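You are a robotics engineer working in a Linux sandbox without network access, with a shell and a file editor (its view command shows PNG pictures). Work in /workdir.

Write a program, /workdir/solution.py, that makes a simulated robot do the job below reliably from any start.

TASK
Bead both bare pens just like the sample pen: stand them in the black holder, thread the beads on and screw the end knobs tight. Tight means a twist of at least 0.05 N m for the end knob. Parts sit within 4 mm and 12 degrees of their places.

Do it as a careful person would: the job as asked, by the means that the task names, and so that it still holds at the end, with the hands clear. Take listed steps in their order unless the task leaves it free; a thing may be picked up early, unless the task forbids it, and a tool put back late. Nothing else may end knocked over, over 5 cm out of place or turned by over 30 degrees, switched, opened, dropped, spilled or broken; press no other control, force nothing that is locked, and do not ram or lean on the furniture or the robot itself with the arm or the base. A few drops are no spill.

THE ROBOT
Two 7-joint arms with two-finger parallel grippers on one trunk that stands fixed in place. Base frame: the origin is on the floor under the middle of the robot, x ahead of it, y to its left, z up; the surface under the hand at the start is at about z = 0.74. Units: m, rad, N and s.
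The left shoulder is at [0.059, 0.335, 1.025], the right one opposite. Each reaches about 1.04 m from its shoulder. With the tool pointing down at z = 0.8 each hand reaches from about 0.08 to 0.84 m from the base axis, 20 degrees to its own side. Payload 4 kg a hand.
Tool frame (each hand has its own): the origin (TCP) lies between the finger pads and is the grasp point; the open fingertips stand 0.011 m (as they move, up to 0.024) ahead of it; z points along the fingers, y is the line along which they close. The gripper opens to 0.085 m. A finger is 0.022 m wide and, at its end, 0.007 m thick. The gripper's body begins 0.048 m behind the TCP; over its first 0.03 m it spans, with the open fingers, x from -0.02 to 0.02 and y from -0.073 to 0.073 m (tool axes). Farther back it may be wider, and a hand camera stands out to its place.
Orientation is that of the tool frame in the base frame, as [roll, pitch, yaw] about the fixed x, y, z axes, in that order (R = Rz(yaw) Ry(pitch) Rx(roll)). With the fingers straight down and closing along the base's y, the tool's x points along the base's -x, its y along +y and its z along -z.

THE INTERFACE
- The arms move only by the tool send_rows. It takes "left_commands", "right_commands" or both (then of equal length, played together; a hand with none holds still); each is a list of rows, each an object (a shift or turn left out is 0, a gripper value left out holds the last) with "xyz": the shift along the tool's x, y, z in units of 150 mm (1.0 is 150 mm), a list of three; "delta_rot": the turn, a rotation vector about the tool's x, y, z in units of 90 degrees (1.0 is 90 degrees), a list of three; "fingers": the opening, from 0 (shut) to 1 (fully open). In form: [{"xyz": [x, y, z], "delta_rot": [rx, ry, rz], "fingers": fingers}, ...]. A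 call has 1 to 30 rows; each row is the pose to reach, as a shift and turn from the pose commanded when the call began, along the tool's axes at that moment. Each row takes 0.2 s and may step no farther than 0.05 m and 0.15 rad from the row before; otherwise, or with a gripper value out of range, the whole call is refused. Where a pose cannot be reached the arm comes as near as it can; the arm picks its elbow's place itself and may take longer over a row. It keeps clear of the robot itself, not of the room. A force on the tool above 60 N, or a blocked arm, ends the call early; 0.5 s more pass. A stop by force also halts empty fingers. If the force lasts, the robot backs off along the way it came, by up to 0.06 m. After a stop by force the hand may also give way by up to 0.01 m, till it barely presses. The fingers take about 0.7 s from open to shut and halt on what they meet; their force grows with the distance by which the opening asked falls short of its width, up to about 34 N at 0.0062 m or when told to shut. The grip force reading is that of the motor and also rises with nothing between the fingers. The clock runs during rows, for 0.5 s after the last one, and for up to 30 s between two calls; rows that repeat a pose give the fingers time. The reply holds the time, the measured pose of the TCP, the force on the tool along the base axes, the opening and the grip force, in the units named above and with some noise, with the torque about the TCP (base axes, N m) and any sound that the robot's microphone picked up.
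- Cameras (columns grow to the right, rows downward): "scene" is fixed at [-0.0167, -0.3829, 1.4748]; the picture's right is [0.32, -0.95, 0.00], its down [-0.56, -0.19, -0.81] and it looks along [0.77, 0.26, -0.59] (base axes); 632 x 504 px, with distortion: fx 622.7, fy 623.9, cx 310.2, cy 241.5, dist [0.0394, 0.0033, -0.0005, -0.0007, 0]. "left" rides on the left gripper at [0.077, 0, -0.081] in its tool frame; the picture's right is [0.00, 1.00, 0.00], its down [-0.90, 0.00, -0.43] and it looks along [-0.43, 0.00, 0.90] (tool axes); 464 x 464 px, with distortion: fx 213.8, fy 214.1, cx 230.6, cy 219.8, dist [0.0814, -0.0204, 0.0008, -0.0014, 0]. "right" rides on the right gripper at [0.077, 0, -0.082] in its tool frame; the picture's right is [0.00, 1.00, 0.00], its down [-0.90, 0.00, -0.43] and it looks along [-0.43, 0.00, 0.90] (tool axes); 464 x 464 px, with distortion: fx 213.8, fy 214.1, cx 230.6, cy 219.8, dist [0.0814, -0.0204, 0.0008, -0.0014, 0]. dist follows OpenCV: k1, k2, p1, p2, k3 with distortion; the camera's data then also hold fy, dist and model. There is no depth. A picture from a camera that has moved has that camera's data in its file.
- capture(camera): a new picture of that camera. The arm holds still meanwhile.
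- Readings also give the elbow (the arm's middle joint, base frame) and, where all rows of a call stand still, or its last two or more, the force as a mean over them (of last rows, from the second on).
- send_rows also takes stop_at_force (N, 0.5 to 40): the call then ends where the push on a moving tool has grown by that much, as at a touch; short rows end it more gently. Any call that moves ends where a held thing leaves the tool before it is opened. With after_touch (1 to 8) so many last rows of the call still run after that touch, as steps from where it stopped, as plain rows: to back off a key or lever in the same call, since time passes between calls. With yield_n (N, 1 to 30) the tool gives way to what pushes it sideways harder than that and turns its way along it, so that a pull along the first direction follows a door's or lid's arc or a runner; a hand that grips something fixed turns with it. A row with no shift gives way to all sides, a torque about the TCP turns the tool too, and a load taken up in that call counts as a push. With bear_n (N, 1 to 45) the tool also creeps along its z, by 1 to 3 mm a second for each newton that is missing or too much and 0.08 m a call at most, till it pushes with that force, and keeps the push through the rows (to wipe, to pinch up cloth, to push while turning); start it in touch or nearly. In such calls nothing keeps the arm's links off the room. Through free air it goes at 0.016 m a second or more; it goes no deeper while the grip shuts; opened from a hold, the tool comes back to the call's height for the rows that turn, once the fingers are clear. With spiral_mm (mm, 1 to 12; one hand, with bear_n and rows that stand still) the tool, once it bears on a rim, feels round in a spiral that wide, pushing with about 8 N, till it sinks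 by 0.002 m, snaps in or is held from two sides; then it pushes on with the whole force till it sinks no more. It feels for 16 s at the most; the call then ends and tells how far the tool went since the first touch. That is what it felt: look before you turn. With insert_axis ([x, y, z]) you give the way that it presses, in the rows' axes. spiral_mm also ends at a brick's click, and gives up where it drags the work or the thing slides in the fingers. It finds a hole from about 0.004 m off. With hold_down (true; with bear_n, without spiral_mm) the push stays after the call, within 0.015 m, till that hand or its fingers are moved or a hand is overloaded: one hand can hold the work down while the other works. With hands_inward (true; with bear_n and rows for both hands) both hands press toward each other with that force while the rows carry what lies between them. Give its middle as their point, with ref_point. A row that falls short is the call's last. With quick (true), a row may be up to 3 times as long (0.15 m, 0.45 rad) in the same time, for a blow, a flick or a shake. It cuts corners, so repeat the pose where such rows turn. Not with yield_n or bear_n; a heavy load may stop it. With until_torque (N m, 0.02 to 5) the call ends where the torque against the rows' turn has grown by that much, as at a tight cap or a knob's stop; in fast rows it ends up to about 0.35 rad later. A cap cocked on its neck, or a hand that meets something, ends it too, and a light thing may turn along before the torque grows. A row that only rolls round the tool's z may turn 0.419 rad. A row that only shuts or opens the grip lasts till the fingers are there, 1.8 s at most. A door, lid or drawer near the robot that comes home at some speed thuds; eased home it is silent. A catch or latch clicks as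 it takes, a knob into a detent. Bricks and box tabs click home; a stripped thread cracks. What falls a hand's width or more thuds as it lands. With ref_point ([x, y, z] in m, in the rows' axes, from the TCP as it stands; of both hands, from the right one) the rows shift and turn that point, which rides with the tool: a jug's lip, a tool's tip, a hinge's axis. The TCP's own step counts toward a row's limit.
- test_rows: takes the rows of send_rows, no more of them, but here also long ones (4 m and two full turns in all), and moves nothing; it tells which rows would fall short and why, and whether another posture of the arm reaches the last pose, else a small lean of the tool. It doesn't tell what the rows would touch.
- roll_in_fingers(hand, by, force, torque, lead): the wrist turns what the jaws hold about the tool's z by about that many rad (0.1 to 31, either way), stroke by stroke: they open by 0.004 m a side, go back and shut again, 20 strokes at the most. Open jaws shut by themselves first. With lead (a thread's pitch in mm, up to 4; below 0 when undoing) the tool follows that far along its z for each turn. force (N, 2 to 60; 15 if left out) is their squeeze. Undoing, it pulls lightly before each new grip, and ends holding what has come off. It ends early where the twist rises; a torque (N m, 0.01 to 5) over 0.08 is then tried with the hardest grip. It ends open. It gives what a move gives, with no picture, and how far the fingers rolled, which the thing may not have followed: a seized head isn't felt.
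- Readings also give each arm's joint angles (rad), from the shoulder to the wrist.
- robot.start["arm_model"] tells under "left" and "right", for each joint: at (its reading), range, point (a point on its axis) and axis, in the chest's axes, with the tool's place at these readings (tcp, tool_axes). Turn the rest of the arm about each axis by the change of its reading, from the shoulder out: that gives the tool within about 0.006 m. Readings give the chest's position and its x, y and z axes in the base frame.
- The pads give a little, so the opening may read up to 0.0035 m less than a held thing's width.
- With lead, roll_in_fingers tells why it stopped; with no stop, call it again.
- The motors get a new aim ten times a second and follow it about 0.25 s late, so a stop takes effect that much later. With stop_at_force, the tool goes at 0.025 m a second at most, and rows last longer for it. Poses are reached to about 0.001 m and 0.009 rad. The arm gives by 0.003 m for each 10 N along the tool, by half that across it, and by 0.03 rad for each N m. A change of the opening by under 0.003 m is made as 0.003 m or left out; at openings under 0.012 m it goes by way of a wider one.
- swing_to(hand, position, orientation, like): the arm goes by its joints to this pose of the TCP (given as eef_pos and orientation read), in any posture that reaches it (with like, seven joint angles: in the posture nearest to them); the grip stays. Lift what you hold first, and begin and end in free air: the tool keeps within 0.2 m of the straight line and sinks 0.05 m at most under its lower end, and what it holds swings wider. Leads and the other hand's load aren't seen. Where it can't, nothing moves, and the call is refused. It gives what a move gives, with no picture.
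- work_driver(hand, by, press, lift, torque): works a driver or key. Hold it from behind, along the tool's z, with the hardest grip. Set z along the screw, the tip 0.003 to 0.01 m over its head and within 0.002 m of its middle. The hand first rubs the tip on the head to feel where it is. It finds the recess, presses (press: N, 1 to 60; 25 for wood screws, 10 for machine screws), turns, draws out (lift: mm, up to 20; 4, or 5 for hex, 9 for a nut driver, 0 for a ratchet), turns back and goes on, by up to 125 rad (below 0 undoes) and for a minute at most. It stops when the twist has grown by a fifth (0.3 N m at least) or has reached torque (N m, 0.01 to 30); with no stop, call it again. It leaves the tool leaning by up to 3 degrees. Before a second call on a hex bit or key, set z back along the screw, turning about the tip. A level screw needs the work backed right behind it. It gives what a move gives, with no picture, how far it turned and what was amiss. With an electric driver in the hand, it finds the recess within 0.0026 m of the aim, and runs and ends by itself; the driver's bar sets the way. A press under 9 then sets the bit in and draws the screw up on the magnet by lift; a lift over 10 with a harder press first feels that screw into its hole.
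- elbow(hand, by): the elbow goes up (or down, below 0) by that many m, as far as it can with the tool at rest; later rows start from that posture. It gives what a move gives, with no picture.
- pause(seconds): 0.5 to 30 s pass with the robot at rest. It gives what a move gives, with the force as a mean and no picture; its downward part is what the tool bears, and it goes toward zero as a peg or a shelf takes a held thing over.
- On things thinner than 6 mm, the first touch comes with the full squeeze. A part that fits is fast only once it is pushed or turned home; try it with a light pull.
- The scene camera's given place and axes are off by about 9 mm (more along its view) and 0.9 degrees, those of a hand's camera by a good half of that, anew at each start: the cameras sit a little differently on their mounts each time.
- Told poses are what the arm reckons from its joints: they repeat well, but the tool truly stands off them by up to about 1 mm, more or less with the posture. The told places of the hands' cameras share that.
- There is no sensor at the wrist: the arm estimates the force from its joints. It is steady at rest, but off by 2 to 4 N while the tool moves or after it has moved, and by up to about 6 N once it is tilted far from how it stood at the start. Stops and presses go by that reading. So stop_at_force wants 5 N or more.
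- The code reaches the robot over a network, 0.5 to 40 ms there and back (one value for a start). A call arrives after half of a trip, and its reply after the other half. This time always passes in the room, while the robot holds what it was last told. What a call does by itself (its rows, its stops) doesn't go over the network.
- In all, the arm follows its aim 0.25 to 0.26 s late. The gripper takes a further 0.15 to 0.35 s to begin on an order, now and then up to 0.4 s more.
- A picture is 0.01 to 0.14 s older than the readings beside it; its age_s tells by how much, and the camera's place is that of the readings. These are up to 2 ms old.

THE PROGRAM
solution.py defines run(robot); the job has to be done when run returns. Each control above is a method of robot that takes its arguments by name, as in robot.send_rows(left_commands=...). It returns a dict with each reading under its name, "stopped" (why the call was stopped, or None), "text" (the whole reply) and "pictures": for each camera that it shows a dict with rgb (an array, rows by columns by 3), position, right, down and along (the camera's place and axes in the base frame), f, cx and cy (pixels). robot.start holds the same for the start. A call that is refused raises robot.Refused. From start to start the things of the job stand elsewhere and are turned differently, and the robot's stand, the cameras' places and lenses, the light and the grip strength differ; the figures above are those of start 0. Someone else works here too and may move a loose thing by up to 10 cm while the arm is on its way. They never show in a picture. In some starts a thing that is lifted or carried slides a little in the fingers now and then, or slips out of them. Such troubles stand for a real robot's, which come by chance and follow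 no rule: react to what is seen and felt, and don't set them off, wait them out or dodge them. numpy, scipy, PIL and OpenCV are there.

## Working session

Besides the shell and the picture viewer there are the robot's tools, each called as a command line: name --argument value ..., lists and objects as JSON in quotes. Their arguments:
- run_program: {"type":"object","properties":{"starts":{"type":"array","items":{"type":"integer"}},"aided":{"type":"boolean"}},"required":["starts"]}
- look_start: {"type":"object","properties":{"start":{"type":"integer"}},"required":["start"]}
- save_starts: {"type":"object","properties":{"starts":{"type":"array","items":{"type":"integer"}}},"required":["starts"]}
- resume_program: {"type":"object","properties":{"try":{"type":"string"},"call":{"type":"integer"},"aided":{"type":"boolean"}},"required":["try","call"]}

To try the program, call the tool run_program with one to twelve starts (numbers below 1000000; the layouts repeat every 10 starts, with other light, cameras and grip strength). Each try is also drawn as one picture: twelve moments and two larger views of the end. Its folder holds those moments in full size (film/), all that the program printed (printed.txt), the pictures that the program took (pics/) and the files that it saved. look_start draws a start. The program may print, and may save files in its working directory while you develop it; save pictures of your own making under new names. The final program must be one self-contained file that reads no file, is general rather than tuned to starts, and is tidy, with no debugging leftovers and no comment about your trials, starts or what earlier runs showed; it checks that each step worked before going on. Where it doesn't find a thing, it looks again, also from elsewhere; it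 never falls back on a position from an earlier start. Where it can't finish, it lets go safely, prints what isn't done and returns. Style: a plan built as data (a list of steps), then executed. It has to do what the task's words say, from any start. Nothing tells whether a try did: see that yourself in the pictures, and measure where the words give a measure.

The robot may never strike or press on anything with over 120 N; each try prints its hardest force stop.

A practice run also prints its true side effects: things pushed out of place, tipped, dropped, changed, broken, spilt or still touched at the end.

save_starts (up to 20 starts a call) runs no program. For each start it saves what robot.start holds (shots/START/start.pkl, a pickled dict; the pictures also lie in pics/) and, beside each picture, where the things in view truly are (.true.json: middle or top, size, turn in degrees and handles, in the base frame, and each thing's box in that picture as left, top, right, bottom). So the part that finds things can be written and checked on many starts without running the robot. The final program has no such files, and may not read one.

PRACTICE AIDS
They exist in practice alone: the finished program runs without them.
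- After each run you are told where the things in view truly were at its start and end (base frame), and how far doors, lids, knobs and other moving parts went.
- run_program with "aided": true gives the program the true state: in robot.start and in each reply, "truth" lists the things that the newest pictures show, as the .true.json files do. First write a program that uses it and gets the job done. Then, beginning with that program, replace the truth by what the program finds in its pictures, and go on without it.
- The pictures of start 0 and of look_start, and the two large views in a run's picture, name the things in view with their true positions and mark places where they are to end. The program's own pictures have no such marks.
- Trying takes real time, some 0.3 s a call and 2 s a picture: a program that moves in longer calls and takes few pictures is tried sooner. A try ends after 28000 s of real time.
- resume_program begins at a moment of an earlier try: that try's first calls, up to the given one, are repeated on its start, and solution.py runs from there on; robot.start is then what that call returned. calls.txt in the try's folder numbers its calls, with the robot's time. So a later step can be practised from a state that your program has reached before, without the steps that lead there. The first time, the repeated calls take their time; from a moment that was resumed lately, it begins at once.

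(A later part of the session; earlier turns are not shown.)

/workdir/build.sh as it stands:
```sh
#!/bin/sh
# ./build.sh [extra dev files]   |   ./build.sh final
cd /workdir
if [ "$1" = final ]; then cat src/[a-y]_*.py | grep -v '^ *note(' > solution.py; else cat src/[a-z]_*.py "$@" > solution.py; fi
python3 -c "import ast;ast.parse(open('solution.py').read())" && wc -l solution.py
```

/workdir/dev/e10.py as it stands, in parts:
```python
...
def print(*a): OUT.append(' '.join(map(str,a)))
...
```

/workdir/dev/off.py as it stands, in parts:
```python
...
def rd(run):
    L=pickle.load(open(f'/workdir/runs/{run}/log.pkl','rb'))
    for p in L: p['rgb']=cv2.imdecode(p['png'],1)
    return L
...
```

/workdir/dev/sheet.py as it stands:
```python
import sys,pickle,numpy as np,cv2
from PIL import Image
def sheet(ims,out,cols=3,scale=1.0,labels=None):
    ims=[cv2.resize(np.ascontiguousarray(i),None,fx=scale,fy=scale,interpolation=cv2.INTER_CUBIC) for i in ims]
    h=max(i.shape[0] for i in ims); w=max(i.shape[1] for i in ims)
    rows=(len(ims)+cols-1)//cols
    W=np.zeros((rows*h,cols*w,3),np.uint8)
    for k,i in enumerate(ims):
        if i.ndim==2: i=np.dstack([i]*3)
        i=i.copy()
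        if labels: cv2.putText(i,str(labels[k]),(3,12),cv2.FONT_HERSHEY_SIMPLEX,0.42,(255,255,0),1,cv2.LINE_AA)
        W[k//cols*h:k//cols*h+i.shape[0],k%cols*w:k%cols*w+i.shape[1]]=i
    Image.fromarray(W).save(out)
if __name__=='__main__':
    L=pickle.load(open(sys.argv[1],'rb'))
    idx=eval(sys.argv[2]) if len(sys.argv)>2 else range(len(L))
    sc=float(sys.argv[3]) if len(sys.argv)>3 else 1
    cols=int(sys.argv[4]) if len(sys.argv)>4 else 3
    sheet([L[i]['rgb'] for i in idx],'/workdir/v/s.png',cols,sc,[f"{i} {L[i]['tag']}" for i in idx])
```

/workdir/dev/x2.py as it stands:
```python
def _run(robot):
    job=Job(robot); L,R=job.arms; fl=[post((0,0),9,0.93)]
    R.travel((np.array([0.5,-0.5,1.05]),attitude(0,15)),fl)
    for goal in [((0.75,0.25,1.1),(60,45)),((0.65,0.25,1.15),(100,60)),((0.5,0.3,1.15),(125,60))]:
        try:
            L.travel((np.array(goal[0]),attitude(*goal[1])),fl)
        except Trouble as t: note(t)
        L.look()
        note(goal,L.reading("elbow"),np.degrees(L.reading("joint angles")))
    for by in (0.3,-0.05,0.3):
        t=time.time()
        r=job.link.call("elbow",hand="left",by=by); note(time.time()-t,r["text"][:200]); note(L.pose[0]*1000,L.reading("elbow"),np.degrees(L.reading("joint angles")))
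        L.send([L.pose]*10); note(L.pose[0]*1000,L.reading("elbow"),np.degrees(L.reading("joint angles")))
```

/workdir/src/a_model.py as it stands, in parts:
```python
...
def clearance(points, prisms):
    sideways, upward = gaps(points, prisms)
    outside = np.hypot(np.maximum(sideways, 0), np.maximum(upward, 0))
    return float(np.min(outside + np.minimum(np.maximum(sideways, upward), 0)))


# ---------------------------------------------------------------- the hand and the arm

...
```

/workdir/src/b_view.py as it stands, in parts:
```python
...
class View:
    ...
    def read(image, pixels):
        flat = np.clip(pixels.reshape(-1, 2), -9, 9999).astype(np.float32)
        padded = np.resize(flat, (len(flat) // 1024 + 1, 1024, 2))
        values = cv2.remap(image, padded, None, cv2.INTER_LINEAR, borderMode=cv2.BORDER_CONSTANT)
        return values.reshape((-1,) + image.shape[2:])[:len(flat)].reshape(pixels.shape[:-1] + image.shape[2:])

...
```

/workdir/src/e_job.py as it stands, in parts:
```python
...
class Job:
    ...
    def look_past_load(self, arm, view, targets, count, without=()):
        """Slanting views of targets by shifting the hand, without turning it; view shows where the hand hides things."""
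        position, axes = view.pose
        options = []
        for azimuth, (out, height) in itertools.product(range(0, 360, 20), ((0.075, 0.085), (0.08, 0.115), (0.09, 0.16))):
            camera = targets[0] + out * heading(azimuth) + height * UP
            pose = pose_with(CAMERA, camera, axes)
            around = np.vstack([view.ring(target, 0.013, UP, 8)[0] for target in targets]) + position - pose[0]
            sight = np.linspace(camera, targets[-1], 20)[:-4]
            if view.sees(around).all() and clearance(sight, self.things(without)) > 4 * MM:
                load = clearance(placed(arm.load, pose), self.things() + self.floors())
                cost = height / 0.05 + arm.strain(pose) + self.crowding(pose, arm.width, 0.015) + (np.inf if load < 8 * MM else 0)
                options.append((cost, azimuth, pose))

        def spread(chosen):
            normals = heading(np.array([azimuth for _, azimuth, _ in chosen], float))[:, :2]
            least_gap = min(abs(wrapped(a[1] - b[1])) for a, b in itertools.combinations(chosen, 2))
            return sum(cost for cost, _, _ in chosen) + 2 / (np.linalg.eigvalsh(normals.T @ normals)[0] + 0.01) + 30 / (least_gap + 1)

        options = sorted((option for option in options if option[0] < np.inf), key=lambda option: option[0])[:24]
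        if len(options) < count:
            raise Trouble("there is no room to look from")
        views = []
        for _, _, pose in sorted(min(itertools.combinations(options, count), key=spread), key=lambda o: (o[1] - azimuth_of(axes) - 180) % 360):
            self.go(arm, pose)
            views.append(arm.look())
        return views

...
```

```bash
cd /workdir; cat src/b_view.py | sed -n 1,120p; cat src/c_find.py
```

```text
# ---------------------------------------------------------------- pictures

class View:
    """A picture from a hand camera, with its lens and its place corrected by mount."""

    def __init__(self, picture, pose, width, mount, white):
        self.rgb = picture["rgb"].astype(np.float32)
        self.grey = np.log(self.rgb.mean(2) + 12)
        self.pose = pose
        self.focal = np.array([picture["f"], picture.get("fy", picture["f"])])
        self.middle = np.array([picture["cx"], picture["cy"]])
        self.lens = picture.get("dist", np.zeros(5))
        u, _, vt = np.linalg.svd(np.array([picture["right"], picture["down"], picture["along"]]).T)
        self.told = np.array(picture["position"], float), u @ vt
        self.remount(mount)
        self.free = self.free_pixels(width)
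        self.tensor = self.edge_tensor()
        self.white, self.light = white, np.percentile(self.grey[self.free > 0], 85)

    def remount(self, mount):
        position, axes = self.told
        self.position, self.axes = position + axes @ mount[:3], axes @ rotation(mount[3:])

    def free_pixels(self, width):
        """1 where the picture shows the room, 0 where it shows this hand."""
        free = np.ones(self.grey.shape, np.uint8)
        blend = np.linspace(0, 1, 6)[:, None, None]
        for solid in hand_solids(width)[:7]:
            points = (blend * solid[:4] + (1 - blend) * solid[4:]) @ self.pose[1].T + self.pose[0]
            hull = cv2.convexHull(np.clip(self.pixel(points.reshape(-1, 3)), -2000, 2000).astype(np.int32))
            cv2.fillConvexPoly(free, hull, 0)
        free[[0, -1]] = free[:, [0, -1]] = 0
        return cv2.erode(free, np.ones((9, 9), np.uint8)).astype(np.float32)

    def edge_tensor(self):
        r, g, b = cv2.split(np.log(cv2.GaussianBlur(self.rgb, (0, 0), 0.6) + 12))
        channels = cv2.merge([(r + g + b) / 3, 1.6 * (r - g), 0.8 * (r + g - 2 * b)])
        dx = cv2.Sobel(channels, cv2.CV_32F, 1, 0, scale=1 / 8)
        dy = cv2.Sobel(channels, cv2.CV_32F, 0, 1, scale=1 / 8)
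        return cv2.merge([(dx * dx).sum(2), (dx * dy).sum(2), (dy * dy).sum(2)])

    def pixel(self, points):
        local = (np.asarray(points, float) - self.position) @ self.axes
        depth = np.maximum(local[..., 2], 0.01)
        x, y = local[..., 0] / depth, local[..., 1] / depth
        k1, k2, p1, p2, k3 = self.lens
        r2 = np.minimum(x * x + y * y, 3.0)
        gain = 1 + r2 * (k1 + r2 * (k2 + r2 * k3))
        bent = [x * gain + 2 * p1 * x * y + p2 * (r2 + 2 * x * x), y * gain + p1 * (r2 + 2 * y * y) + 2 * p2 * x * y]
        return np.stack(bent, -1) * self.focal + self.middle

    @staticmethod
    def read(image, pixels):
        flat = np.clip(pixels.reshape(-1, 2), -9, 9999).astype(np.float32)
        padded = np.resize(flat, (len(flat) // 1024 + 1, 1024, 2))
        values = cv2.remap(image, padded, None, cv2.INTER_LINEAR, borderMode=cv2.BORDER_CONSTANT)
        return values.reshape((-1,) + image.shape[2:])[:len(flat)].reshape(pixels.shape[:-1] + image.shape[2:])

    def colour(self, points):
        return self.read(self.rgb, self.pixel(points))

    def lightness(self, points):
        return self.read(self.grey, self.pixel(points))

    def tint(self, points):
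        r, g, b = np.moveaxis(np.log(self.colour(points) + 12), -1, 0)
        return np.stack([r - g, b - g], -1) - self.white

    def darkness(self, points):
        """From 0 to 1: how much darker than the light parts of the picture."""
        return np.clip((self.light - self.lightness(points) - 0.45) / 0.35, 0, 1)

    def roughness(self, points):
        tensor = self.read(self.tensor, self.pixel(points))
        return np.sqrt(tensor[..., 0] + tensor[..., 2])

    def sees(self, points):
        return self.read(self.free, self.pixel(points)) > 0.99

    def edge(self, points, tangents, faint=0.04):
        """From 0 to 1: how clearly an edge runs through each point along its tangent."""
        pixels = self.pixel(points)
        tx, ty = np.moveaxis(unit(self.pixel(points + 0.2 * MM * tangents) - pixels), -1, 0)
        xx, xy, yy = np.moveaxis(self.read(self.tensor, pixels), -1, 0)
        along = np.sqrt(np.maximum(xx * tx * tx + 2 * xy * tx * ty + yy * ty * ty, 0))
        normal = np.sqrt(np.maximum(xx + yy - along * along, 0))
        return np.maximum(normal - 1.5 * along, 0) / (normal + faint)

    def ring(self, centres, radius, normal=None, count=24):
        """Points and tangents of circles; without a normal, the outlines of balls."""
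        centres = np.asarray(centres, float)[..., None, :]
        u, v = across(centres - self.position if normal is None else normal)
        c, s, _ = heading(np.arange(count) * 360 / count).T[..., None]
        return centres + radius * (c * u + s * v), c * v - s * u


# ---------------------------------------------------------------- finding the board, calibrating

def find_board(views):
    """The board's frame from the pattern of its dark plates, and how well that pattern fits."""
    cell = 4 * MM
    cells = np.stack(np.meshgrid(np.arange(0.35, 1.1, cell), np.arange(-0.6, 0.6, cell), [PLATE_Z], indexing="ij"), -1)[:, :, 0]
    seen = np.array([view.sees(cells) for view in views])
    shades = np.array([view.lightness(cells) for view in views])
    shades -= np.array([np.median(s[m]) for s, m in zip(shades, seen)])[:, None, None]
    plan = ((shades * seen).sum(0) / np.maximum(seen.sum(0), 1)).astype(np.float32)
    ticks = np.arange(-72, 73) * cell
    window = np.stack(np.meshgrid(ticks[20:-20], ticks, [0.0], indexing="ij"), -1)[:, :, 0]
    best = (-1.0, None)
    for yaw in np.arange(-30, 31, 1.5):
        local = window @ turn("z", yaw)
        pattern = np.where(np.any([inside(local, p) for p in DARK_PLATES], 0), -1.0, -0.25 * inside(local, BOARD))
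        mask = inside(local, BOARD, 0.02).astype(np.float32)
        fit = np.nan_to_num(cv2.matchTemplate(plan, pattern.astype(np.float32), cv2.TM_CCOEFF_NORMED, mask=mask), posinf=0)
        i, j = np.unravel_index(np.argmax(fit), fit.shape)
        if fit[i, j] > best[0]:
            best = (float(fit[i, j]), Frame(cells[i + window.shape[0] // 2, j + window.shape[1] // 2], yaw))
    return best[1], best[0]


# ---------------------------------------------------------------- finding things

# Tints are (log red / green, log blue / green) after the white balance.
TINTS = {PURPLE: (0.53, 0.77), TEAL: (-0.92, 0.04), PEARL: (0.0, -0.04), GOLD: (0.17, -0.68), SILVER: (-0.02, 0.0)}
BARREL_TINT = (0.28, 0.13)
SIGHT_RANGE = 0.33


@dataclass
class Part:
    kind: Kind
    centre: np.ndarray
    score: float
    axis: np.ndarray = None

    @property
    def floor(self):
        return min(self.centre[2] - self.kind.height / 2, PLATE_Z)


@dataclass
class LyingPen:
    tip: np.ndarray
    axis: np.ndarray

    def point(self, distance):
        return self.tip + np.asarray(distance)[..., None] * self.axis


def floor_plan(board, cell):
    """A grid over the work area: its cells in the board's frame and in the base frame."""
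    local = np.stack(np.meshgrid(np.arange(-0.26, 0.28, cell), np.arange(-0.5, 0.5, cell), [0.0], indexing="ij"), -1)[:, :, 0]
    return local, board.to_base(local)


def ground(board, point):
    local = board.to_local(point)
    if any(inside(local, plate) for plate in DARK_PLATES):
        return PLATE_Z
    return BOARD_Z if inside(local, BOARD) else TABLE_Z


def consensus(views, points, measure, doubt=0.5):
    """Mean of measure(view, points) over the views that see each point; few views count for less."""
    total, count = 0.0, np.zeros(len(points))
    for view in views:
        seen = view.sees(points) & (length(points - view.position) < SIGHT_RANGE)
        if seen.any():
            values = measure(view, points[seen])
            spread = np.zeros((len(points),) + values.shape[1:])
            spread[seen] = values
            total, count = total + spread, count + seen
    if not count.any():
        return count
    return (total.T / (count + doubt)).T


def roundness(views, centres, radius, normal=None, count=24):
    """How well an outline of this radius shows all the way round each centre."""
    edges = consensus(views, centres, lambda view, c: view.edge(*view.ring(c, radius, normal, count)))
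    return np.sort(edges, 1)[:, :count * 5 // 8].mean(1) if edges.ndim == 2 else edges


def peak_in_space(score, start, reach, heights):
    """The best point near start among several heights."""
    found = [climb(score, at_height(start, z), reach, reach / 2, rounds=2) for z in heights]
    return max(found, key=lambda f: f[1])


def face(view, centre, radius):
    """Points over the side of a round thing that faces the camera."""
    return np.vstack([view.ring(centre, share * radius, count=16)[0] for share in (0.25, 0.5, 0.72)])


def tint_of(views, centre, radius):
    tints = [np.median(view.tint(face(view, centre, radius)), 0) for view in views if view.sees(centre)]
    return np.median(tints, 0) if tints else np.full(2, np.inf)


def sparkle(views, centre):
    """How busy a thing's face is: next to nothing for a pearl."""
    levels = [np.percentile(view.roughness(face(view, centre, PEARL.radius)), 30) for view in views if view.sees(centre)]
    return float(np.median(levels))


def find_round_things(views, board):
    """(centre, roundness) of everything of about a bead's size, the roundest first."""
    local, cells = floor_plan(board, 2 * MM)
    on_plate = [np.any([inside(local, plate, margin) for plate in DARK_PLATES], 0) for margin in (0, 4 * MM)]
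    levels = [(TABLE_Z, ~inside(local, BOARD)), (BOARD_Z, inside(local, BOARD, 6 * MM) & ~on_plate[0]), (PLATE_Z, on_plate[1])]
    scores = np.zeros((len(levels),) + local.shape[:2])
    for score, (z, region) in zip(scores, levels):
        score[region] = roundness(views, cells[region] + (z + 8 * MM) * UP, 8.2 * MM, count=16)
    best = scores.max(0)
    things = []
    for i, j in np.argwhere((best == ndimage.maximum_filter(best, 7)) & (best > 0.05)):
        heights = levels[np.argmax(scores[:, i, j])][0] + np.array([4, 8, 12]) * MM
        points = (cells[i, j] + square_grid(2 * MM, MM)[:, None] + heights[:, None] * UP).reshape(-1, 3)
        values = np.maximum(roundness(views, points, KNOB.radius), roundness(views, points, PEARL.radius))
        things.append((points[np.argmax(values)], float(values.max())))
    return sorted(things, key=lambda thing: -thing[1])


def bare_pegs(views, board):
    """The pegs that show their own pale top in most views."""
    sightings = [index for view in views for index, _ in sight_pegs(view, board, 3 * MM)]
    return [peg for index, peg in enumerate(peg_tops(board)) if sightings.count(index) >= 2]


def find_sockets(views, board):
    """The middles of the two socket mouths, or None: first the dark plate, then the rims."""
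    cell = 3 * MM
    local, cells = floor_plan(board, cell)
    points = (cells + (BOARD_Z + HOLDER_PLATE) * UP).reshape(-1, 3)
    dark = consensus(views, points, lambda view, p: view.darkness(p), 0.1).reshape(local.shape[:2])
    dark[np.any([inside(local, plate, 4 * MM) for plate in DARK_PLATES], 0) | (local[..., 0] < BOARD[0] - 0.04)] = 0
    window = square_grid(30 * cell, cell).reshape(61, 61, 3)
    outline = (-HOLDER_HALF[0], HOLDER_HALF[0], -HOLDER_HALF[1], HOLDER_HALF[1])
    best = (0.45, None, None)
    for yaw in range(0, 180, 3):
        plate, rim = (inside(window @ turn("z", yaw), outline, margin) for margin in (0, 0.012))
        fit = cv2.filter2D(dark, -1, plate / plate.sum() - 0.7 * (rim & ~plate) / (rim & ~plate).sum())
        if fit.max() > best[0]:
            best = (fit.max(), cells.reshape(-1, 3)[np.argmax(fit)], board.yaw + yaw)
    if best[1] is None:
        return None
    heights = BOARD_Z + SOCKET_HEIGHT + np.arange(-10, 9, 2) * MM
    mouths = [peak_in_space(lambda c: socket_fit(views, c), best[1] + side * SOCKET_OFFSET * heading(best[2]), 8 * MM, heights)
              for side in (-1, 1)]
    sockets = np.array([mouth for mouth, _ in mouths])
    apart = length(sockets[0] - sockets[1])
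    return sockets if min(fit for _, fit in mouths) > 0.08 and abs(apart - 2 * SOCKET_OFFSET) < 5 * MM else None


def socket_fit(views, mouths):
    def rims(view, centres):
        return (view.edge(*view.ring(centres, SOCKET_RADIUS, UP)) + view.edge(*view.ring(centres, SOCKET_BORE, UP))).mean(1) / 2
    return consensus(views, mouths, rims)


def shaft_edges(view, points, axis, radius):
    """How clearly both sides of a round shaft show at points on its axis."""
    side = radius * unit(np.cross(axis, points - view.position))
    return (view.edge(points + side, axis) + view.edge(points - side, axis)) / 2


def pinkness(view, points):
    return np.exp(-(length(view.tint(points) - BARREL_TINT) / 0.17) ** 4) * (1 - view.darkness(points))


def pen_fit(views, pen):
    barrel = pen.point(np.linspace(PEN_CONE + 2 * MM, PEN_BARREL - 2 * MM, 20))
    ends = pen.point(np.r_[PEN_CONE + np.array([1, 3, -1, -3]) * MM, PEN_BARREL + np.array([-1, -3, 1, 3]) * MM])
    rod = pen.point(np.linspace(PEN_COLLAR + 5 * MM, PEN_LENGTH - 5 * MM, 12))
    return (consensus(views, barrel, lambda v, p: shaft_edges(v, p, pen.axis, PEN_RADIUS)).mean()
            + consensus(views, barrel, pinkness).mean() / 2
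            + consensus(views, ends, pinkness) @ np.tile([1, 1, -1, -1], 2) / 8
            + consensus(views, rod, lambda v, p: shaft_edges(v, p, pen.axis, ROD_RADIUS)).mean())


def refit_pen(views, pen, in_height=True):
    """The pen near this one that fits the views best, and its fit."""
    middle, sideways = pen.point(0.045), unit(np.cross(UP, pen.axis))

    def moved(x):
        x = np.r_[x, 0, 0]
        axis = unit(pen.axis + (x[2] * sideways + x[4] * UP) / 60)
        return LyingPen(middle + (x[0] * pen.axis + x[1] * sideways + x[3] * UP) * MM - 0.045 * axis, axis)

    size = 5 if in_height else 3
    x = np.zeros(size)
    for spread in (3, 1):
        fit = optimize.minimize(lambda x: -pen_fit(views, moved(x)), x, method="Nelder-Mead",
                                options={"initial_simplex": x + spread * np.eye(size + 1, size), "xatol": 0.1, "fatol": 1e-3})
        x = fit.x
    return moved(x), -fit.fun


def find_lying_pens(views, board):
    cell = 2 * MM
    _, cells = floor_plan(board, cell)
    window = square_grid(22 * cell, cell).reshape(45, 45, 3)
    half = (PEN_BARREL - PEN_CONE) / 2
    best, guess = np.zeros(cells.shape[:2]), np.zeros(cells.shape[:2] + (2,))
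    for z in (TABLE_Z + PEN_RADIUS, BOARD_Z + PEN_RADIUS, PIN_Z, CRADLE_Z - 2 * MM):
        pink = consensus(views, (cells + z * UP).reshape(-1, 3), pinkness).reshape(best.shape)
        for yaw in range(0, 180, 5):
            bar = inside(window @ turn("z", yaw), (-half, half, -4.5 * MM, 4.5 * MM))
            fit = cv2.filter2D(pink, -1, bar / bar.sum())
            guess[fit > best], best = (z, yaw), np.maximum(best, fit)
    pens = []
    for i, j in np.argwhere((best == ndimage.maximum_filter(best, 11)) & (best > 0.35)):
        middle, yaw = at_height(cells[i, j], guess[i, j, 0]), board.yaw + guess[i, j, 1]
        ways = [LyingPen(middle - (PEN_CONE + half) * axis, axis) for axis in (heading(yaw), -heading(yaw))]
        nearest = sorted((view for view in views if view.sees(middle)), key=lambda view: length(view.position - middle))[:4]
        pen, fit = max((refit_pen(nearest, way) for way in ways), key=lambda f: f[1])
        if fit > 0.7 and all(length(pen.point(0.045) - other.point(0.045)) > 0.011 for other in pens):
            pens.append(pen)
    return pens


def read_order(views, collar):
    """The beads and spacers of an upright pen from its collar up: the order whose colours fit best."""
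    def misfit(order):
        tops = np.cumsum([kind.height for kind in order])
        return sum(length(tint_of(views, collar + (top - kind.height / 2) * UP, kind.height / 3) - TINTS[kind])
                   for kind, top in zip(order, tops))

    orders = [[a, s, b, t, c] for a, b, c in itertools.permutations(BEADS) for s, t in itertools.permutations(SPACERS)]
    best, second = sorted(orders, key=misfit)[:2]
    if not misfit(best) < 0.7 * misfit(second):
        raise Trouble("the beads on the pen cannot be told apart")
    return best


def symmetry(views, centres, radii):
    """How clearly level circles of these radii show round each centre."""
    return np.mean([consensus(views, centres, lambda view, c: view.edge(*view.ring(c, r, UP)).mean(1), 0) for r in radii], 0)


def middle_of(views, kind, guess, reach):
    """The middle of an upright part that is seen from above, at the height of guess, and its fit."""
    def fit(centres):
        if kind is KNOB:
            return symmetry(views, centres + 4 * MM * UP, np.linspace(1.5, 7.5, 7) * MM)
        return consensus(views, centres, lambda view, c: view.edge(*view.ring(c, kind.radius, count=32)).mean(1), 0)

    return climb(fit, guess, reach, 0.75 * MM)


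def hole_contrast(view, mouths, axes):
    """How much darker a hole's mouth is than the rim round it."""
    axes = axes[..., None, :]
    inner = view.lightness(view.ring(mouths, 1.1 * MM, axes, 6)[0]).mean(-1)
    rim = view.lightness(view.ring(mouths, 3.9 * MM, axes, 12)[0])
    return np.percentile(rim, 35, axis=-1) - inner


def directions(step, lowest=-90):
    """Unit vectors about step degrees apart, from straight up to this elevation."""
    rings = [(e, np.arange(0, 360, step / max(np.cos(np.radians(e)), step / 360))) for e in np.arange(90, lowest - 1, -step)]
    return np.vstack([np.cos(np.radians(e)) * heading(a) + np.sin(np.radians(e)) * UP for e, a in rings])


def hole_axis(views, kind, centres, lowest=0, step=4):
    """The way a bead's or spacer's hole runs, and how clearly it shows; centres has one for each view."""
    axes = directions(step, lowest)
    total, weight = np.zeros(len(axes)), np.zeros(len(axes))
    for view, centre in zip(views, centres):
        facing = axes @ unit(view.position - centre)
        share = np.clip((np.abs(facing) - 0.3) / 0.3, 0, 1)
        total += share * hole_contrast(view, centre + np.sign(facing)[:, None] * axes * (kind.height / 2 - 0.4 * MM), axes)
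        weight += share
    fit = total / (weight + 0.5)
    return axes[np.argmax(fit)], float(fit.max())


def rod_fit(views, tips, socket, free):
    """How well a rod with this much of it bare shows below each of these tips."""
    axes = unit(tips - socket + SOCKET_DEPTH / 2 * UP)[:, None]
    points = tips[:, None] - axes * np.linspace(1.5 * MM, min(0.65 * free, 0.03), 12)[:, None]
    return np.mean([shaft_edges(view, points, axes, ROD_RADIUS).mean(1) for view in views], 0)


def has_turned(before, after, centre):
    """Whether the pattern of a rhinestone bead differs between two views from one place."""
    points = np.vstack([after.ring(centre, radius, count=48)[0] for radius in np.arange(1, 7, 0.5) * MM])
    patterns = [View.read(view.grey - cv2.GaussianBlur(view.grey, (0, 0), 4), view.pixel(points)) for view in (before, after)]
    note("ncc", np.corrcoef(patterns)[0, 1])
    return np.corrcoef(patterns)[0, 1] < 0.5


def facet_fit(view, centre, axes):
    """How well the edges on a knob's ball run along and round each of these axes."""
    normals = directions(5)
    normals = normals[normals @ unit(view.position - centre) > 0.5]
    points = centre + 7.6 * MM * normals
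    slopes = sum(way * (view.lightness(points + 0.3 * MM * way) - view.lightness(points - 0.3 * MM * way))[:, None]
                 for way in across(normals))
    strength = length(slopes) ** 2 / (length(slopes) ** 2 + 0.06 ** 2)
    angles = np.arctan2(axes @ slopes.T, axes @ np.cross(normals, slopes).T)
    return np.cos(4 * angles) @ strength / (strength.sum() + 10)


def foot_fit(view, centre, axis):
    """How clearly a knob's foot stands out from its ball, if its top points along axis."""
    points, tangents = view.ring(centre - np.array([[7.5], [8.2], [8.9]]) * MM * axis, 5.8 * MM, axis)
    outside = length(np.cross(points - centre, unit(centre - view.position))) > 8.6 * MM
    return (view.edge(points, tangents) * outside).mean(1).max()


def part_axis(views, part):
    """The way a part's hole runs; for a knob, the way from its foot to its top."""
    if part.kind is not KNOB:
        centres = [climb(lambda c: roundness([view], c, part.kind.radius), part.centre, 3 * MM, 0.75 * MM)[0] for view in views]
        return hole_axis(views, part.kind, centres)[0]
    axes = directions(4, 0)
    axis = axes[np.argmax(sum(facet_fit(view, part.centre, axes) for view in views))]
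    if axis[2] > 0.8:
        return UP
    return max((axis, -axis), key=lambda way: sum(foot_fit(view, part.centre, way) for view in views))


class Sighting:
    """What some views show of one round thing."""

    def __init__(self, views, board, centre, score):
        self.views, self.centre, self.score = views, centre, score
        self.tint, self.sparkle = tint_of(views, centre, KNOB.radius), sparkle(views, centre)
        self.darkness = np.median([view.darkness(face(view, centre, KNOB.radius)).mean() for view in views])
        on_peg = length((peg_tops(board) - centre)[:, :2]).min() < 3.5 * MM
        self.floors = {PEG_Z} if on_peg else {ground(board, centre + offset) for offset in square_grid(7 * MM, 7 * MM)}
        self.fits = {kind: self.place(kind)[1] for kind in (PEARL, KNOB, SILVER)}

    def place(self, kind):
        """The middle that it has as a part of this kind, on the floor that fits best, and that fit."""
        heights = [floor + kind.height / 2 for floor in self.floors]
        return peak_in_space(lambda c: roundness(self.views, c, max(kind.radius, KNOB.radius)), self.centre, 2 * MM, heights)

    def likeness(self, kind):
        if kind not in self.fits:
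            return self.score * (length(self.tint - TINTS[kind]) < 0.3) * (self.score > 0.15)
        if length(self.tint - TINTS[SILVER]) > 0.14 or self.darkness > 0.45:
            return 0
        fit = self.fits[kind] * (self.fits[kind] / max(self.fits.values())) ** 3
        if kind is SILVER:
            return fit * (fit > 0.2) * min(self.sparkle / 0.07, 1)
        if kind is PEARL:
            return fit * np.clip(-self.tint[1] / 0.04, 0.3, 1) * (1 - self.darkness) ** 4
        return fit * min(self.sparkle / 0.04, 1) * (1 - self.darkness) * np.exp(-(length(self.tint - TINTS[SILVER]) / 0.09) ** 2)


def sort_parts(views, board, wanted, false_alarms, sockets, pens):
    """The loose parts: as many of each kind as are wanted, the likeliest first, and whatever else is in the way."""
    bare = bare_pegs(views, board)
    taken = [post(peg, 3.5 * MM, 1) for peg in bare] + [post(socket, 0.02, 1) for socket in (() if sockets is None else sockets)]
    taken += [Frame(pen.tip, bearing(pen.axis)).prism((0, PEN_LENGTH, -7 * MM, 7 * MM), 1) for pen in pens]
    taken += [board.prism(SAMPLE_STAND, 1)] + [board.prism(cradle, 1) for cradle in CRADLES]
    things = []
    for centre, score in find_round_things(views, board):
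        near = [view for view in views if view.sees(centre) and length(view.position - centre) < SIGHT_RANGE]
        if near and clearance(centre[None], taken) > 0:
            things.append(Sighting(near, board, centre, score))
    parts = []
    for kind, count in wanted.items():
        hopeful = [thing for thing in things if thing.likeness(kind) > 0.03
                   and not any(kind is other and length((thing.centre - spot)[:2]) < 6 * MM for other, spot in false_alarms)]
        for thing in sorted(hopeful, key=lambda thing: -thing.likeness(kind))[:count]:
            things.remove(thing)
            parts.append(Part(kind, thing.place(kind)[0], thing.likeness(kind)))
    parts += [Part(OTHER, thing.centre, thing.score) for thing in things if thing.score > 0.22]
    known = bare + [part.centre for part in parts]
    return parts + [Part(OTHER, peg + 8 * MM * UP, 0) for peg in peg_tops(board)
                    if all(length((peg - other)[:2]) > 5 * MM for other in known)]


def is_kind(views, kind, centre, fit):
    return fit > 0.12


def sits_on_pen(views, kind, centre):
    fit = peak_in_space(lambda c: roundness(views, c, max(kind.radius, KNOB.radius)), centre, 3 * MM, [centre[2]])[1]
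    note("sits", kind.name, fit, tint_of(views, centre, kind.height / 3), sparkle(views, centre))
    return True
```

```bash
cd /workdir; cat > dev/t18.py <<'E'
exec(open('/workdir/dev/off.py').read())
for r in ('021_start0','021_start3','021_start6','021_start9'):
    L=rd(r)
    for i,p in enumerate(L):
        if 'held' in p: print(r,i,p['tag'],p['cam'],p['held'],p['state'][p['cam']+'_width'])
L=rd('021_start3'); idx=[25,26,41,42,43,44,45,46]
sheet([L[i]['rgb'] for i in idx],'v/s.png',4,1,[f"{i} {L[i]['tag']}" for i in idx])
E
python3 dev/t18.py; grep -n "415.6\|STOP" runs/021_start6/notes.txt | cut -c1-200 | head
```

```text
021_start0 26 call/stand_pen/sight_socket left ('bare pen', array([21.799,  0.111,  7.544]), 0) 0.0104
021_start0 42 call/stand_pen/sight_socket right ('bare pen', array([20.962, -0.812,  7.625]), 4) 0.0108
021_start0 58 call/stand_pen/sight_socket left ('bare pen', array([20.602, -0.376,  7.31 ]), 1) 0.0104
021_start0 74 call/stand_pen/sight_socket right ('bare pen', array([18.995, -1.131,  2.509]), 4) 0.0108
021_start0 90 call/stand_pen/sight_socket left ('bare pen', array([21.111,  0.254,  6.208]), 1) 0.0104
021_start3 26 call/stand_pen/sight_socket right ('bare pen', array([19.697, -0.363,  5.098]), 0) 0.0108
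021_start3 42 call/stand_pen/sight_socket left ('bare pen', array([18.583,  0.45 ,  1.94 ]), 0) 0.0108
021_start3 43 call/stand_pen/sight_socket/look_past_load left ('bare pen', array([18.565, -0.34 ,  2.084]), 0) 0.0108
021_start3 44 call/stand_pen/sight_socket/look_past_load left ('bare pen', array([18.224, -0.371,  1.762]), 0) 0.0108
021_start3 45 call/stand_pen left ('bare pen', array([18.485, -0.434,  1.812]), 0) 0.0108
021_start6 53 call/stand_pen/sight_socket left ('bare pen', array([20.358,  0.593,  7.99 ]), 0) 0.0108
021_start6 69 call/stand_pen/sight_socket left ('bare pen', array([22.506,  1.051, 11.599]), 6) 0.0108
021_start6 85 call/stand_pen/sight_socket left ('bare pen', array([19.321,  0.738,  5.132]), 5) 0.0103
021_start6 116 call/stand_pen/sight_socket left ('bare pen', array([20.041,  0.86 ,  2.703]), 2) 0.0108
021_start6 117 call/stand_pen/sight_socket/look_past_load left ('bare pen', array([20.388,  0.946,  2.307]), 2) 0.0108
021_start6 118 call/stand_pen/sight_socket/look_past_load left ('bare pen', array([18.978,  0.956,  2.859]), 2) 0.0108
021_start6 119 call/stand_pen left ('bare pen', array([18.408,  0.683,  3.279]), 2) 0.0108
021_start9 29 call/stand_pen/sight_socket right ('bare pen', array([21.354, -0.305,  8.219]), 0) 0.0105
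021_start9 45 call/stand_pen/sight_socket right ('bare pen', array([19.777, -0.466,  5.228]), 0) 0.0108
021_start9 61 call/stand_pen/sight_socket right ('bare pen', array([21.355, -0.519,  6.496]), 0) 0.0105
021_start9 77 call/stand_pen/sight_socket right ('bare pen', array([21.91 , -0.32 ,  7.909]), 0) 0.0105
021_start9 93 call/stand_pen/sight_socket right ('bare pen', array([19.985, -0.702,  3.267]), 1) 0.0105
17: 415.6 #101 STOPPED stopped in row 4 (left hand): the held thing left the tool; the commanded pose is now the measured one
18: 415.6 #101 TROUBLE the left arm stopped: stopped in row 4 (left hand): the held thing left the tool; the commanded pose is now the measured one carry_out/call/stand_pen/pick_pen/move/send
```

View /workdir/v/s.png

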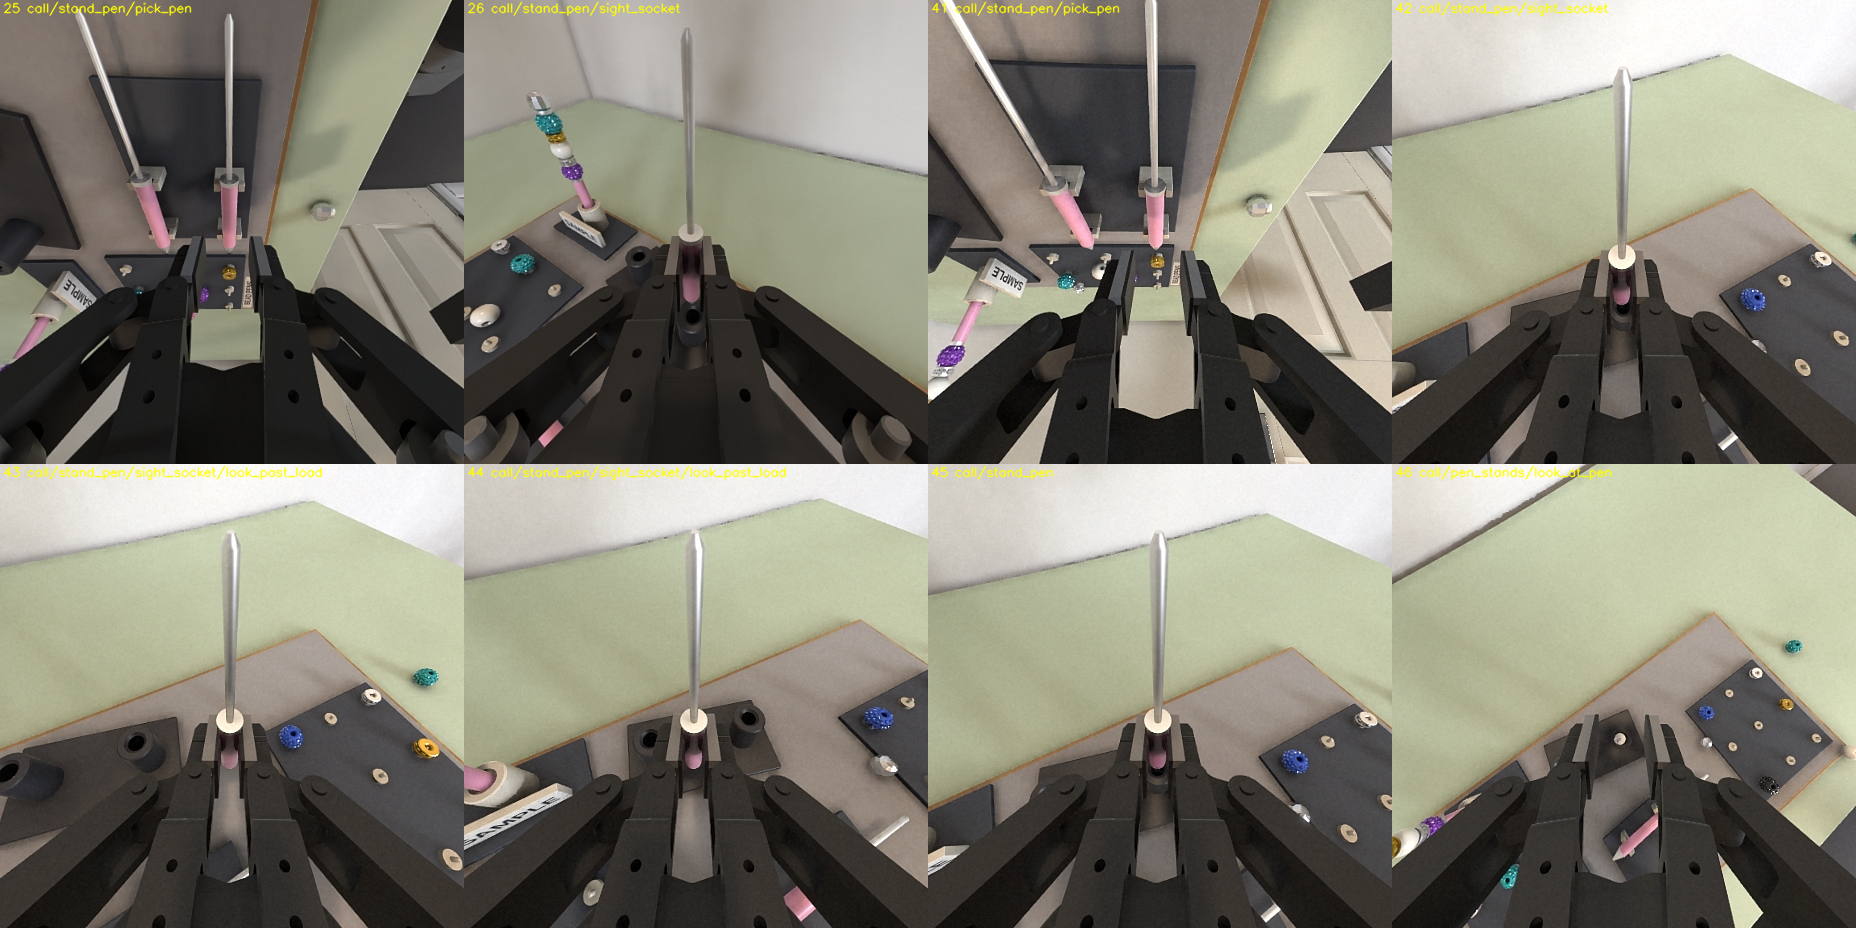

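```bash
cd /workdir; python3 - <<'E'
import re
def sub(f,a,b):
    s=open(f).read(); assert s.count(a)==1,(f,a,s.count(a)); open(f,'w').write(s.replace(a,b))
sub('src/a_model.py',"np.minimum(np.maximum(sideways, upward), 0)))\n\n\n# ---------------------------------------------------------------- the hand","np.minimum(np.maximum(sideways, upward), 0), initial=np.inf))\n\n\n# ---------------------------------------------------------------- the hand")
sub('src/e_job.py',"((0.075, 0.085), (0.08, 0.115), (0.09, 0.16))","((0.075, 0.085), (0.08, 0.115), (0.09, 0.16), (0.09, 0.2))")
E
cat > dev/sub.py <<'E'
def sub(f,a,b):
    f='/workdir/src/'+f; s=open(f).read(); assert s.count(a)==1,(f,a,s.count(a)); open(f,'w').write(s.replace(a,b))
E
echo "TRIES = 2" > dev/x2.py; ./build.sh dev/x2.py
```

```text
1991 solution.py
```

run_program --starts '[0,3,6,9]' --aided true

```text
start 0: the program ran to its end; ended at 201 s after 123 calls; force stops 0; side effects: none; picture: runs/022_start0/film.png
truly, at the start (base frame, m): pen holder middle [0.83, -0.025, 0.77], turned 100.0 degrees; bare pen middle [0.621, -0.008, 0.772], turned -2.0 degrees; purple rhinestone bead middle [0.765, 0.101, 0.756], turned 57.0 degrees; silver spacer middle [0.741, 0.217, 0.761], turned 178.0 degrees; pearl bead middle [0.653, -0.175, 0.761], turned 165.0 degrees; gold spacer middle [0.625, 0.122, 0.761], turned 178.0 degrees; teal rhinestone bead middle [0.611, -0.325, 0.748], turned 110.0 degrees; bare pen middle [0.675, -0.009, 0.772], turned -2.0 degrees; purple rhinestone bead middle [0.616, 0.296, 0.748], turned -53.0 degrees; silver spacer middle [0.727, -0.239, 0.761], turned 178.0 degrees; pearl bead middle [0.722, 0.088, 0.756], turned 131.0 degrees; gold spacer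 middle [0.671, -0.237, 0.761], turned 178.0 degrees; teal rhinestone bead middle [0.698, 0.177, 0.761], turned 93.0 degrees; end knob middle [0.687, -0.14, 0.761], turned 134.0 degrees; end knob middle [0.546, 0.083, 0.748], turned -150.0 degrees; pink rhinestone bead middle [0.684, 0.218, 0.765], turned 178.0 degrees
truly, at the end (base frame, m): pen holder middle [0.83, -0.025, 0.77], turned 100.0 degrees; bare pen middle [0.623, -0.007, 0.774], turned -74.0 degrees; purple rhinestone bead middle [0.765, 0.101, 0.756], turned 57.0 degrees; silver spacer middle [0.741, 0.217, 0.761], turned 178.0 degrees; pearl bead middle [0.653, -0.175, 0.761], turned 165.0 degrees; gold spacer middle [0.625, 0.122, 0.761], turned 178.0 degrees; teal rhinestone bead middle [0.611, -0.325, 0.748], turned 110.0 degrees; bare pen middle [0.678, -0.009, 0.772], turned 0.0 degrees; purple rhinestone bead middle [0.616, 0.296, 0.748], turned -53.0 degrees; silver spacer middle [0.727, -0.239, 0.761], turned 178.0 degrees; pearl bead middle [0.722, 0.088, 0.756], turned 131.0 degrees; gold spacer middle [0.671, -0.237, 0.761], turned 178.0 degrees; teal rhinestone bead middle [0.698, 0.177, 0.761], turned 93.0 degrees; end knob middle [0.687, -0.14, 0.761], turned 134.0 degrees; end knob middle [0.546, 0.083, 0.748], turned -150.0 degrees; pink rhinestone bead middle [0.684, 0.218, 0.765], turned 178.0 degrees
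The sample reads, from the collar up: purple bead, silver spacer, pearl bead, gold spacer, teal bead
stand pen 1 in the holder: there is no room to look from
stand pen 1 in the holder: there is no room to look from
Not done: stand pen 1 in the holder; stand pen 2 in the holder; thread part 1 onto pen 1; thread part 2 onto pen 1; thread part 3 onto pen 1; thread part 4 onto pen 1; thread part 5 onto pen 1; thread part 1 onto pen 2; thread part 2 onto pen 2; thread part 3 onto pen 2; thread part 4 onto pen 2; thread part 5 onto pen 2; put the end knob on pen 1; screw the end knob of pen 1 tight; put the end knob on pen 2; screw the end knob of pen 2 tight; look both pens over
real 166

start 3: the program ran to its end; ended at 240 s after 148 calls; force stops 0; side effects: none; picture: runs/022_start3/film.png
truly, at the start (base frame, m): pen holder middle [0.754, 0.042, 0.77], turned 73.0 degrees; bare pen middle [0.586, 0.024, 0.772], turned -3.0 degrees; purple rhinestone bead middle [0.631, 0.202, 0.761], turned -169.0 degrees; silver spacer middle [0.711, 0.247, 0.761], turned 177.0 degrees; pearl bead middle [0.535, -0.223, 0.756], turned 64.0 degrees; gold spacer middle [0.592, 0.154, 0.761], turned 177.0 degrees; teal rhinestone bead middle [0.68, -0.293, 0.748], turned -161.0 degrees; bare pen middle [0.641, 0.022, 0.772], turned -3.0 degrees; purple rhinestone bead middle [0.544, 0.285, 0.748], turned 78.0 degrees; silver spacer middle [0.689, -0.209, 0.761], turned 177.0 degrees; pearl bead middle [0.661, 0.176, 0.762], turned -9.0 degrees; gold spacer middle [0.632, -0.206, 0.761], turned 177.0 degrees; teal rhinestone bead middle [0.709, 0.198, 0.765], turned 177.0 degrees; end knob middle [0.664, -0.084, 0.756], turned 13.0 degrees; end knob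 middle [0.507, 0.077, 0.748], turned -89.0 degrees; black rhinestone bead middle [0.58, -0.105, 0.765], turned 177.0 degrees
truly, at the end (base frame, m): pen holder middle [0.754, 0.042, 0.77], turned 73.0 degrees; bare pen middle [0.743, 0.004, 0.829], turned -30.0 degrees; purple rhinestone bead middle [0.631, 0.202, 0.761], turned -169.0 degrees; silver spacer middle [0.711, 0.247, 0.761], turned 177.0 degrees; pearl bead middle [0.535, -0.223, 0.756], turned 64.0 degrees; gold spacer middle [0.592, 0.154, 0.761], turned 177.0 degrees; teal rhinestone bead middle [0.68, -0.293, 0.748], turned -161.0 degrees; bare pen middle [0.642, 0.024, 0.774], turned -84.0 degrees; purple rhinestone bead middle [0.544, 0.285, 0.748], turned 78.0 degrees; silver spacer middle [0.689, -0.209, 0.761], turned 177.0 degrees; pearl bead middle [0.661, 0.176, 0.762], turned -9.0 degrees; gold spacer middle [0.632, -0.206, 0.761], turned 177.0 degrees; teal rhinestone bead middle [0.709, 0.198, 0.765], turned 177.0 degrees; end knob middle [0.664, -0.084, 0.756], turned 13.0 degrees; end knob middle [0.507, 0.077, 0.748], turned -89.0 degrees; pink rhinestone bead middle [0.654, 0.249, 0.765], turned 177.0 degrees
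The sample reads, from the collar up: purple bead, silver spacer, pearl bead, gold spacer, teal bead
stand pen 2 in the holder: there is no room to look from
stand pen 2 in the holder: there is no room to look from
Not done: stand pen 2 in the holder; thread part 1 onto pen 1; thread part 2 onto pen 1; thread part 3 onto pen 1; thread part 4 onto pen 1; thread part 5 onto pen 1; thread part 1 onto pen 2; thread part 2 onto pen 2; thread part 3 onto pen 2; thread part 4 onto pen 2; thread part 5 onto pen 2; put the end knob on pen 1; screw the end knob of pen 1 tight; put the end knob on pen 2; screw the end knob of pen 2 tight; look both pens over
real 200

start 6: the program ran to its end; ended at 294 s after 194 calls; force stops 0; side effects: none; picture: runs/022_start6/film.png
truly, at the start (base frame, m): pen holder middle [0.812, 0.113, 0.77], turned -170.0 degrees; bare pen middle [0.586, 0.066, 0.772], turned -2.0 degrees; purple rhinestone bead middle [0.688, 0.153, 0.756], turned -176.0 degrees; silver spacer middle [0.707, 0.29, 0.761], turned 178.0 degrees; pearl bead middle [0.621, -0.038, 0.756], turned 152.0 degrees; gold spacer middle [0.59, 0.196, 0.761], turned 178.0 degrees; teal rhinestone bead middle [0.676, -0.232, 0.748], turned -44.0 degrees; bare pen middle [0.641, 0.064, 0.772], turned -2.0 degrees; purple rhinestone bead middle [0.608, 0.358, 0.748], turned 121.0 degrees; silver spacer middle [0.692, -0.166, 0.761], turned 178.0 degrees; pearl bead middle [0.647, 0.194, 0.765], turned 178.0 degrees; gold spacer middle [0.635, -0.164, 0.761], turned 178.0 degrees; teal rhinestone bead middle [0.685, 0.236, 0.761], turned -75.0 degrees; end knob middle [0.785, -0.037, 0.756], turned -3.0 degrees; end knob middle [0.535, 0.132,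 0.748], turned 22.0 degrees; pink rhinestone bead middle [0.65, 0.292, 0.765], turned 178.0 degrees
truly, at the end (base frame, m): pen holder middle [0.778, 0.112, 0.77], turned -172.0 degrees; bare pen middle [0.587, 0.067, 0.772], turned -2.0 degrees; purple rhinestone bead middle [0.688, 0.153, 0.756], turned -176.0 degrees; silver spacer middle [0.707, 0.29, 0.761], turned 178.0 degrees; pearl bead middle [0.621, -0.038, 0.756], turned 152.0 degrees; gold spacer middle [0.59, 0.196, 0.761], turned 178.0 degrees; teal rhinestone bead middle [0.676, -0.232, 0.748], turned -44.0 degrees; bare pen middle [0.641, 0.064, 0.772], turned -1.0 degrees; purple rhinestone bead middle [0.608, 0.358, 0.748], turned 121.0 degrees; silver spacer middle [0.692, -0.166, 0.761], turned 178.0 degrees; pearl bead middle [0.647, 0.194, 0.765], turned 178.0 degrees; gold spacer middle [0.635, -0.164, 0.761], turned 178.0 degrees; teal rhinestone bead middle [0.685, 0.236, 0.761], turned -75.0 degrees; end knob middle [0.785, -0.037, 0.756], turned -3.0 degrees; end knob middle [0.535, 0.132, 0.748], turned 22.0 degrees; pink rhinestone bead middle [0.65, 0.292, 0.765], turned 178.0 degrees
The sample reads, from the collar up: purple bead, silver spacer, pearl bead, gold spacer, teal bead
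stand pen 1 in the holder: there is no room to look from
stand pen 1 in the holder: there is no room to look from
Not done: stand pen 1 in the holder; stand pen 2 in the holder; thread part 1 onto pen 1; thread part 2 onto pen 1; thread part 3 onto pen 1; thread part 4 onto pen 1; thread part 5 onto pen 1; thread part 1 onto pen 2; thread part 2 onto pen 2; thread part 3 onto pen 2; thread part 4 onto pen 2; thread part 5 onto pen 2; put the end knob on pen 1; screw the end knob of pen 1 tight; put the end knob on pen 2; screw the end knob of pen 2 tight; look both pens over
real 240

start 9: the program ran to its end; ended at 240 s after 143 calls; force stops 0; side effects: none; picture: runs/022_start9/film.png
truly, at the start (base frame, m): pen holder middle [0.812, 0.082, 0.77], turned 42.0 degrees; bare pen middle [0.595, 0.075, 0.772], turned 0.0 degrees; purple rhinestone bead middle [0.699, 0.19, 0.761], turned 102.0 degrees; silver spacer middle [0.709, 0.303, 0.761], turned 180.0 degrees; pearl bead middle [0.535, -0.047, 0.748], turned -91.0 degrees; gold spacer middle [0.595, 0.205, 0.761], turned 180.0 degrees; teal rhinestone bead middle [0.66, -0.239, 0.748], turned -151.0 degrees; bare pen middle [0.65, 0.075, 0.772], turned 0.0 degrees; purple rhinestone bead middle [0.554, 0.368, 0.748], turned -80.0 degrees; silver spacer middle [0.709, -0.153, 0.761], turned 180.0 degrees; pearl bead middle [0.652, 0.205, 0.765], turned 180.0 degrees; gold spacer middle [0.652, -0.153, 0.761], turned 180.0 degrees; teal rhinestone bead middle [0.709, 0.254, 0.765], turned 180.0 degrees; end knob middle [0.814, -0.049, 0.756], turned 23.0 degrees; end knob middle [0.537, 0.297, 0.748], turned 127.0 degrees; black rhinestone bead middle [0.595, -0.055, 0.765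], turned 180.0 degrees
truly, at the end (base frame, m): pen holder middle [0.788, 0.08, 0.77], turned 40.0 degrees; bare pen middle [0.596, 0.075, 0.772], turned -2.0 degrees; purple rhinestone bead middle [0.699, 0.19, 0.761], turned 102.0 degrees; silver spacer middle [0.709, 0.303, 0.761], turned 180.0 degrees; pearl bead middle [0.535, -0.047, 0.748], turned -91.0 degrees; gold spacer middle [0.595, 0.205, 0.761], turned 180.0 degrees; teal rhinestone bead middle [0.66, -0.239, 0.748], turned -151.0 degrees; bare pen middle [0.651, 0.074, 0.772], turned -1.0 degrees; purple rhinestone bead middle [0.554, 0.368, 0.748], turned -80.0 degrees; silver spacer middle [0.709, -0.153, 0.761], turned 180.0 degrees; pearl bead middle [0.652, 0.205, 0.765], turned 180.0 degrees; gold spacer middle [0.652, -0.153, 0.761], turned 180.0 degrees; teal rhinestone bead middle [0.709, 0.254, 0.765], turned 180.0 degrees; end knob middle [0.814, -0.049, 0.756], turned 23.0 degrees; end knob middle [0.537, 0.297, 0.748], turned 127.0 degrees; pink rhinestone bead middle [0.652, 0.303, 0.765], turned 180.0 degrees
The sample reads, from the collar up: purple bead, silver spacer, pearl bead, gold spacer, teal bead
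stand pen 1 in the holder: there is no room to look from
stand pen 1 in the holder: there is no room to look from
Not done: stand pen 1 in the holder; stand pen 2 in the holder; thread part 1 onto pen 1; thread part 2 onto pen 1; thread part 3 onto pen 1; thread part 4 onto pen 1; thread part 5 onto pen 1; thread part 1 onto pen 2; thread part 2 onto pen 2; thread part 3 onto pen 2; thread part 4 onto pen 2; thread part 5 onto pen 2; put the end knob on pen 1; screw the end knob of pen 1 tight; put the end knob on pen 2; screw the end knob of pen 2 tight; look both pens over
real 190
```

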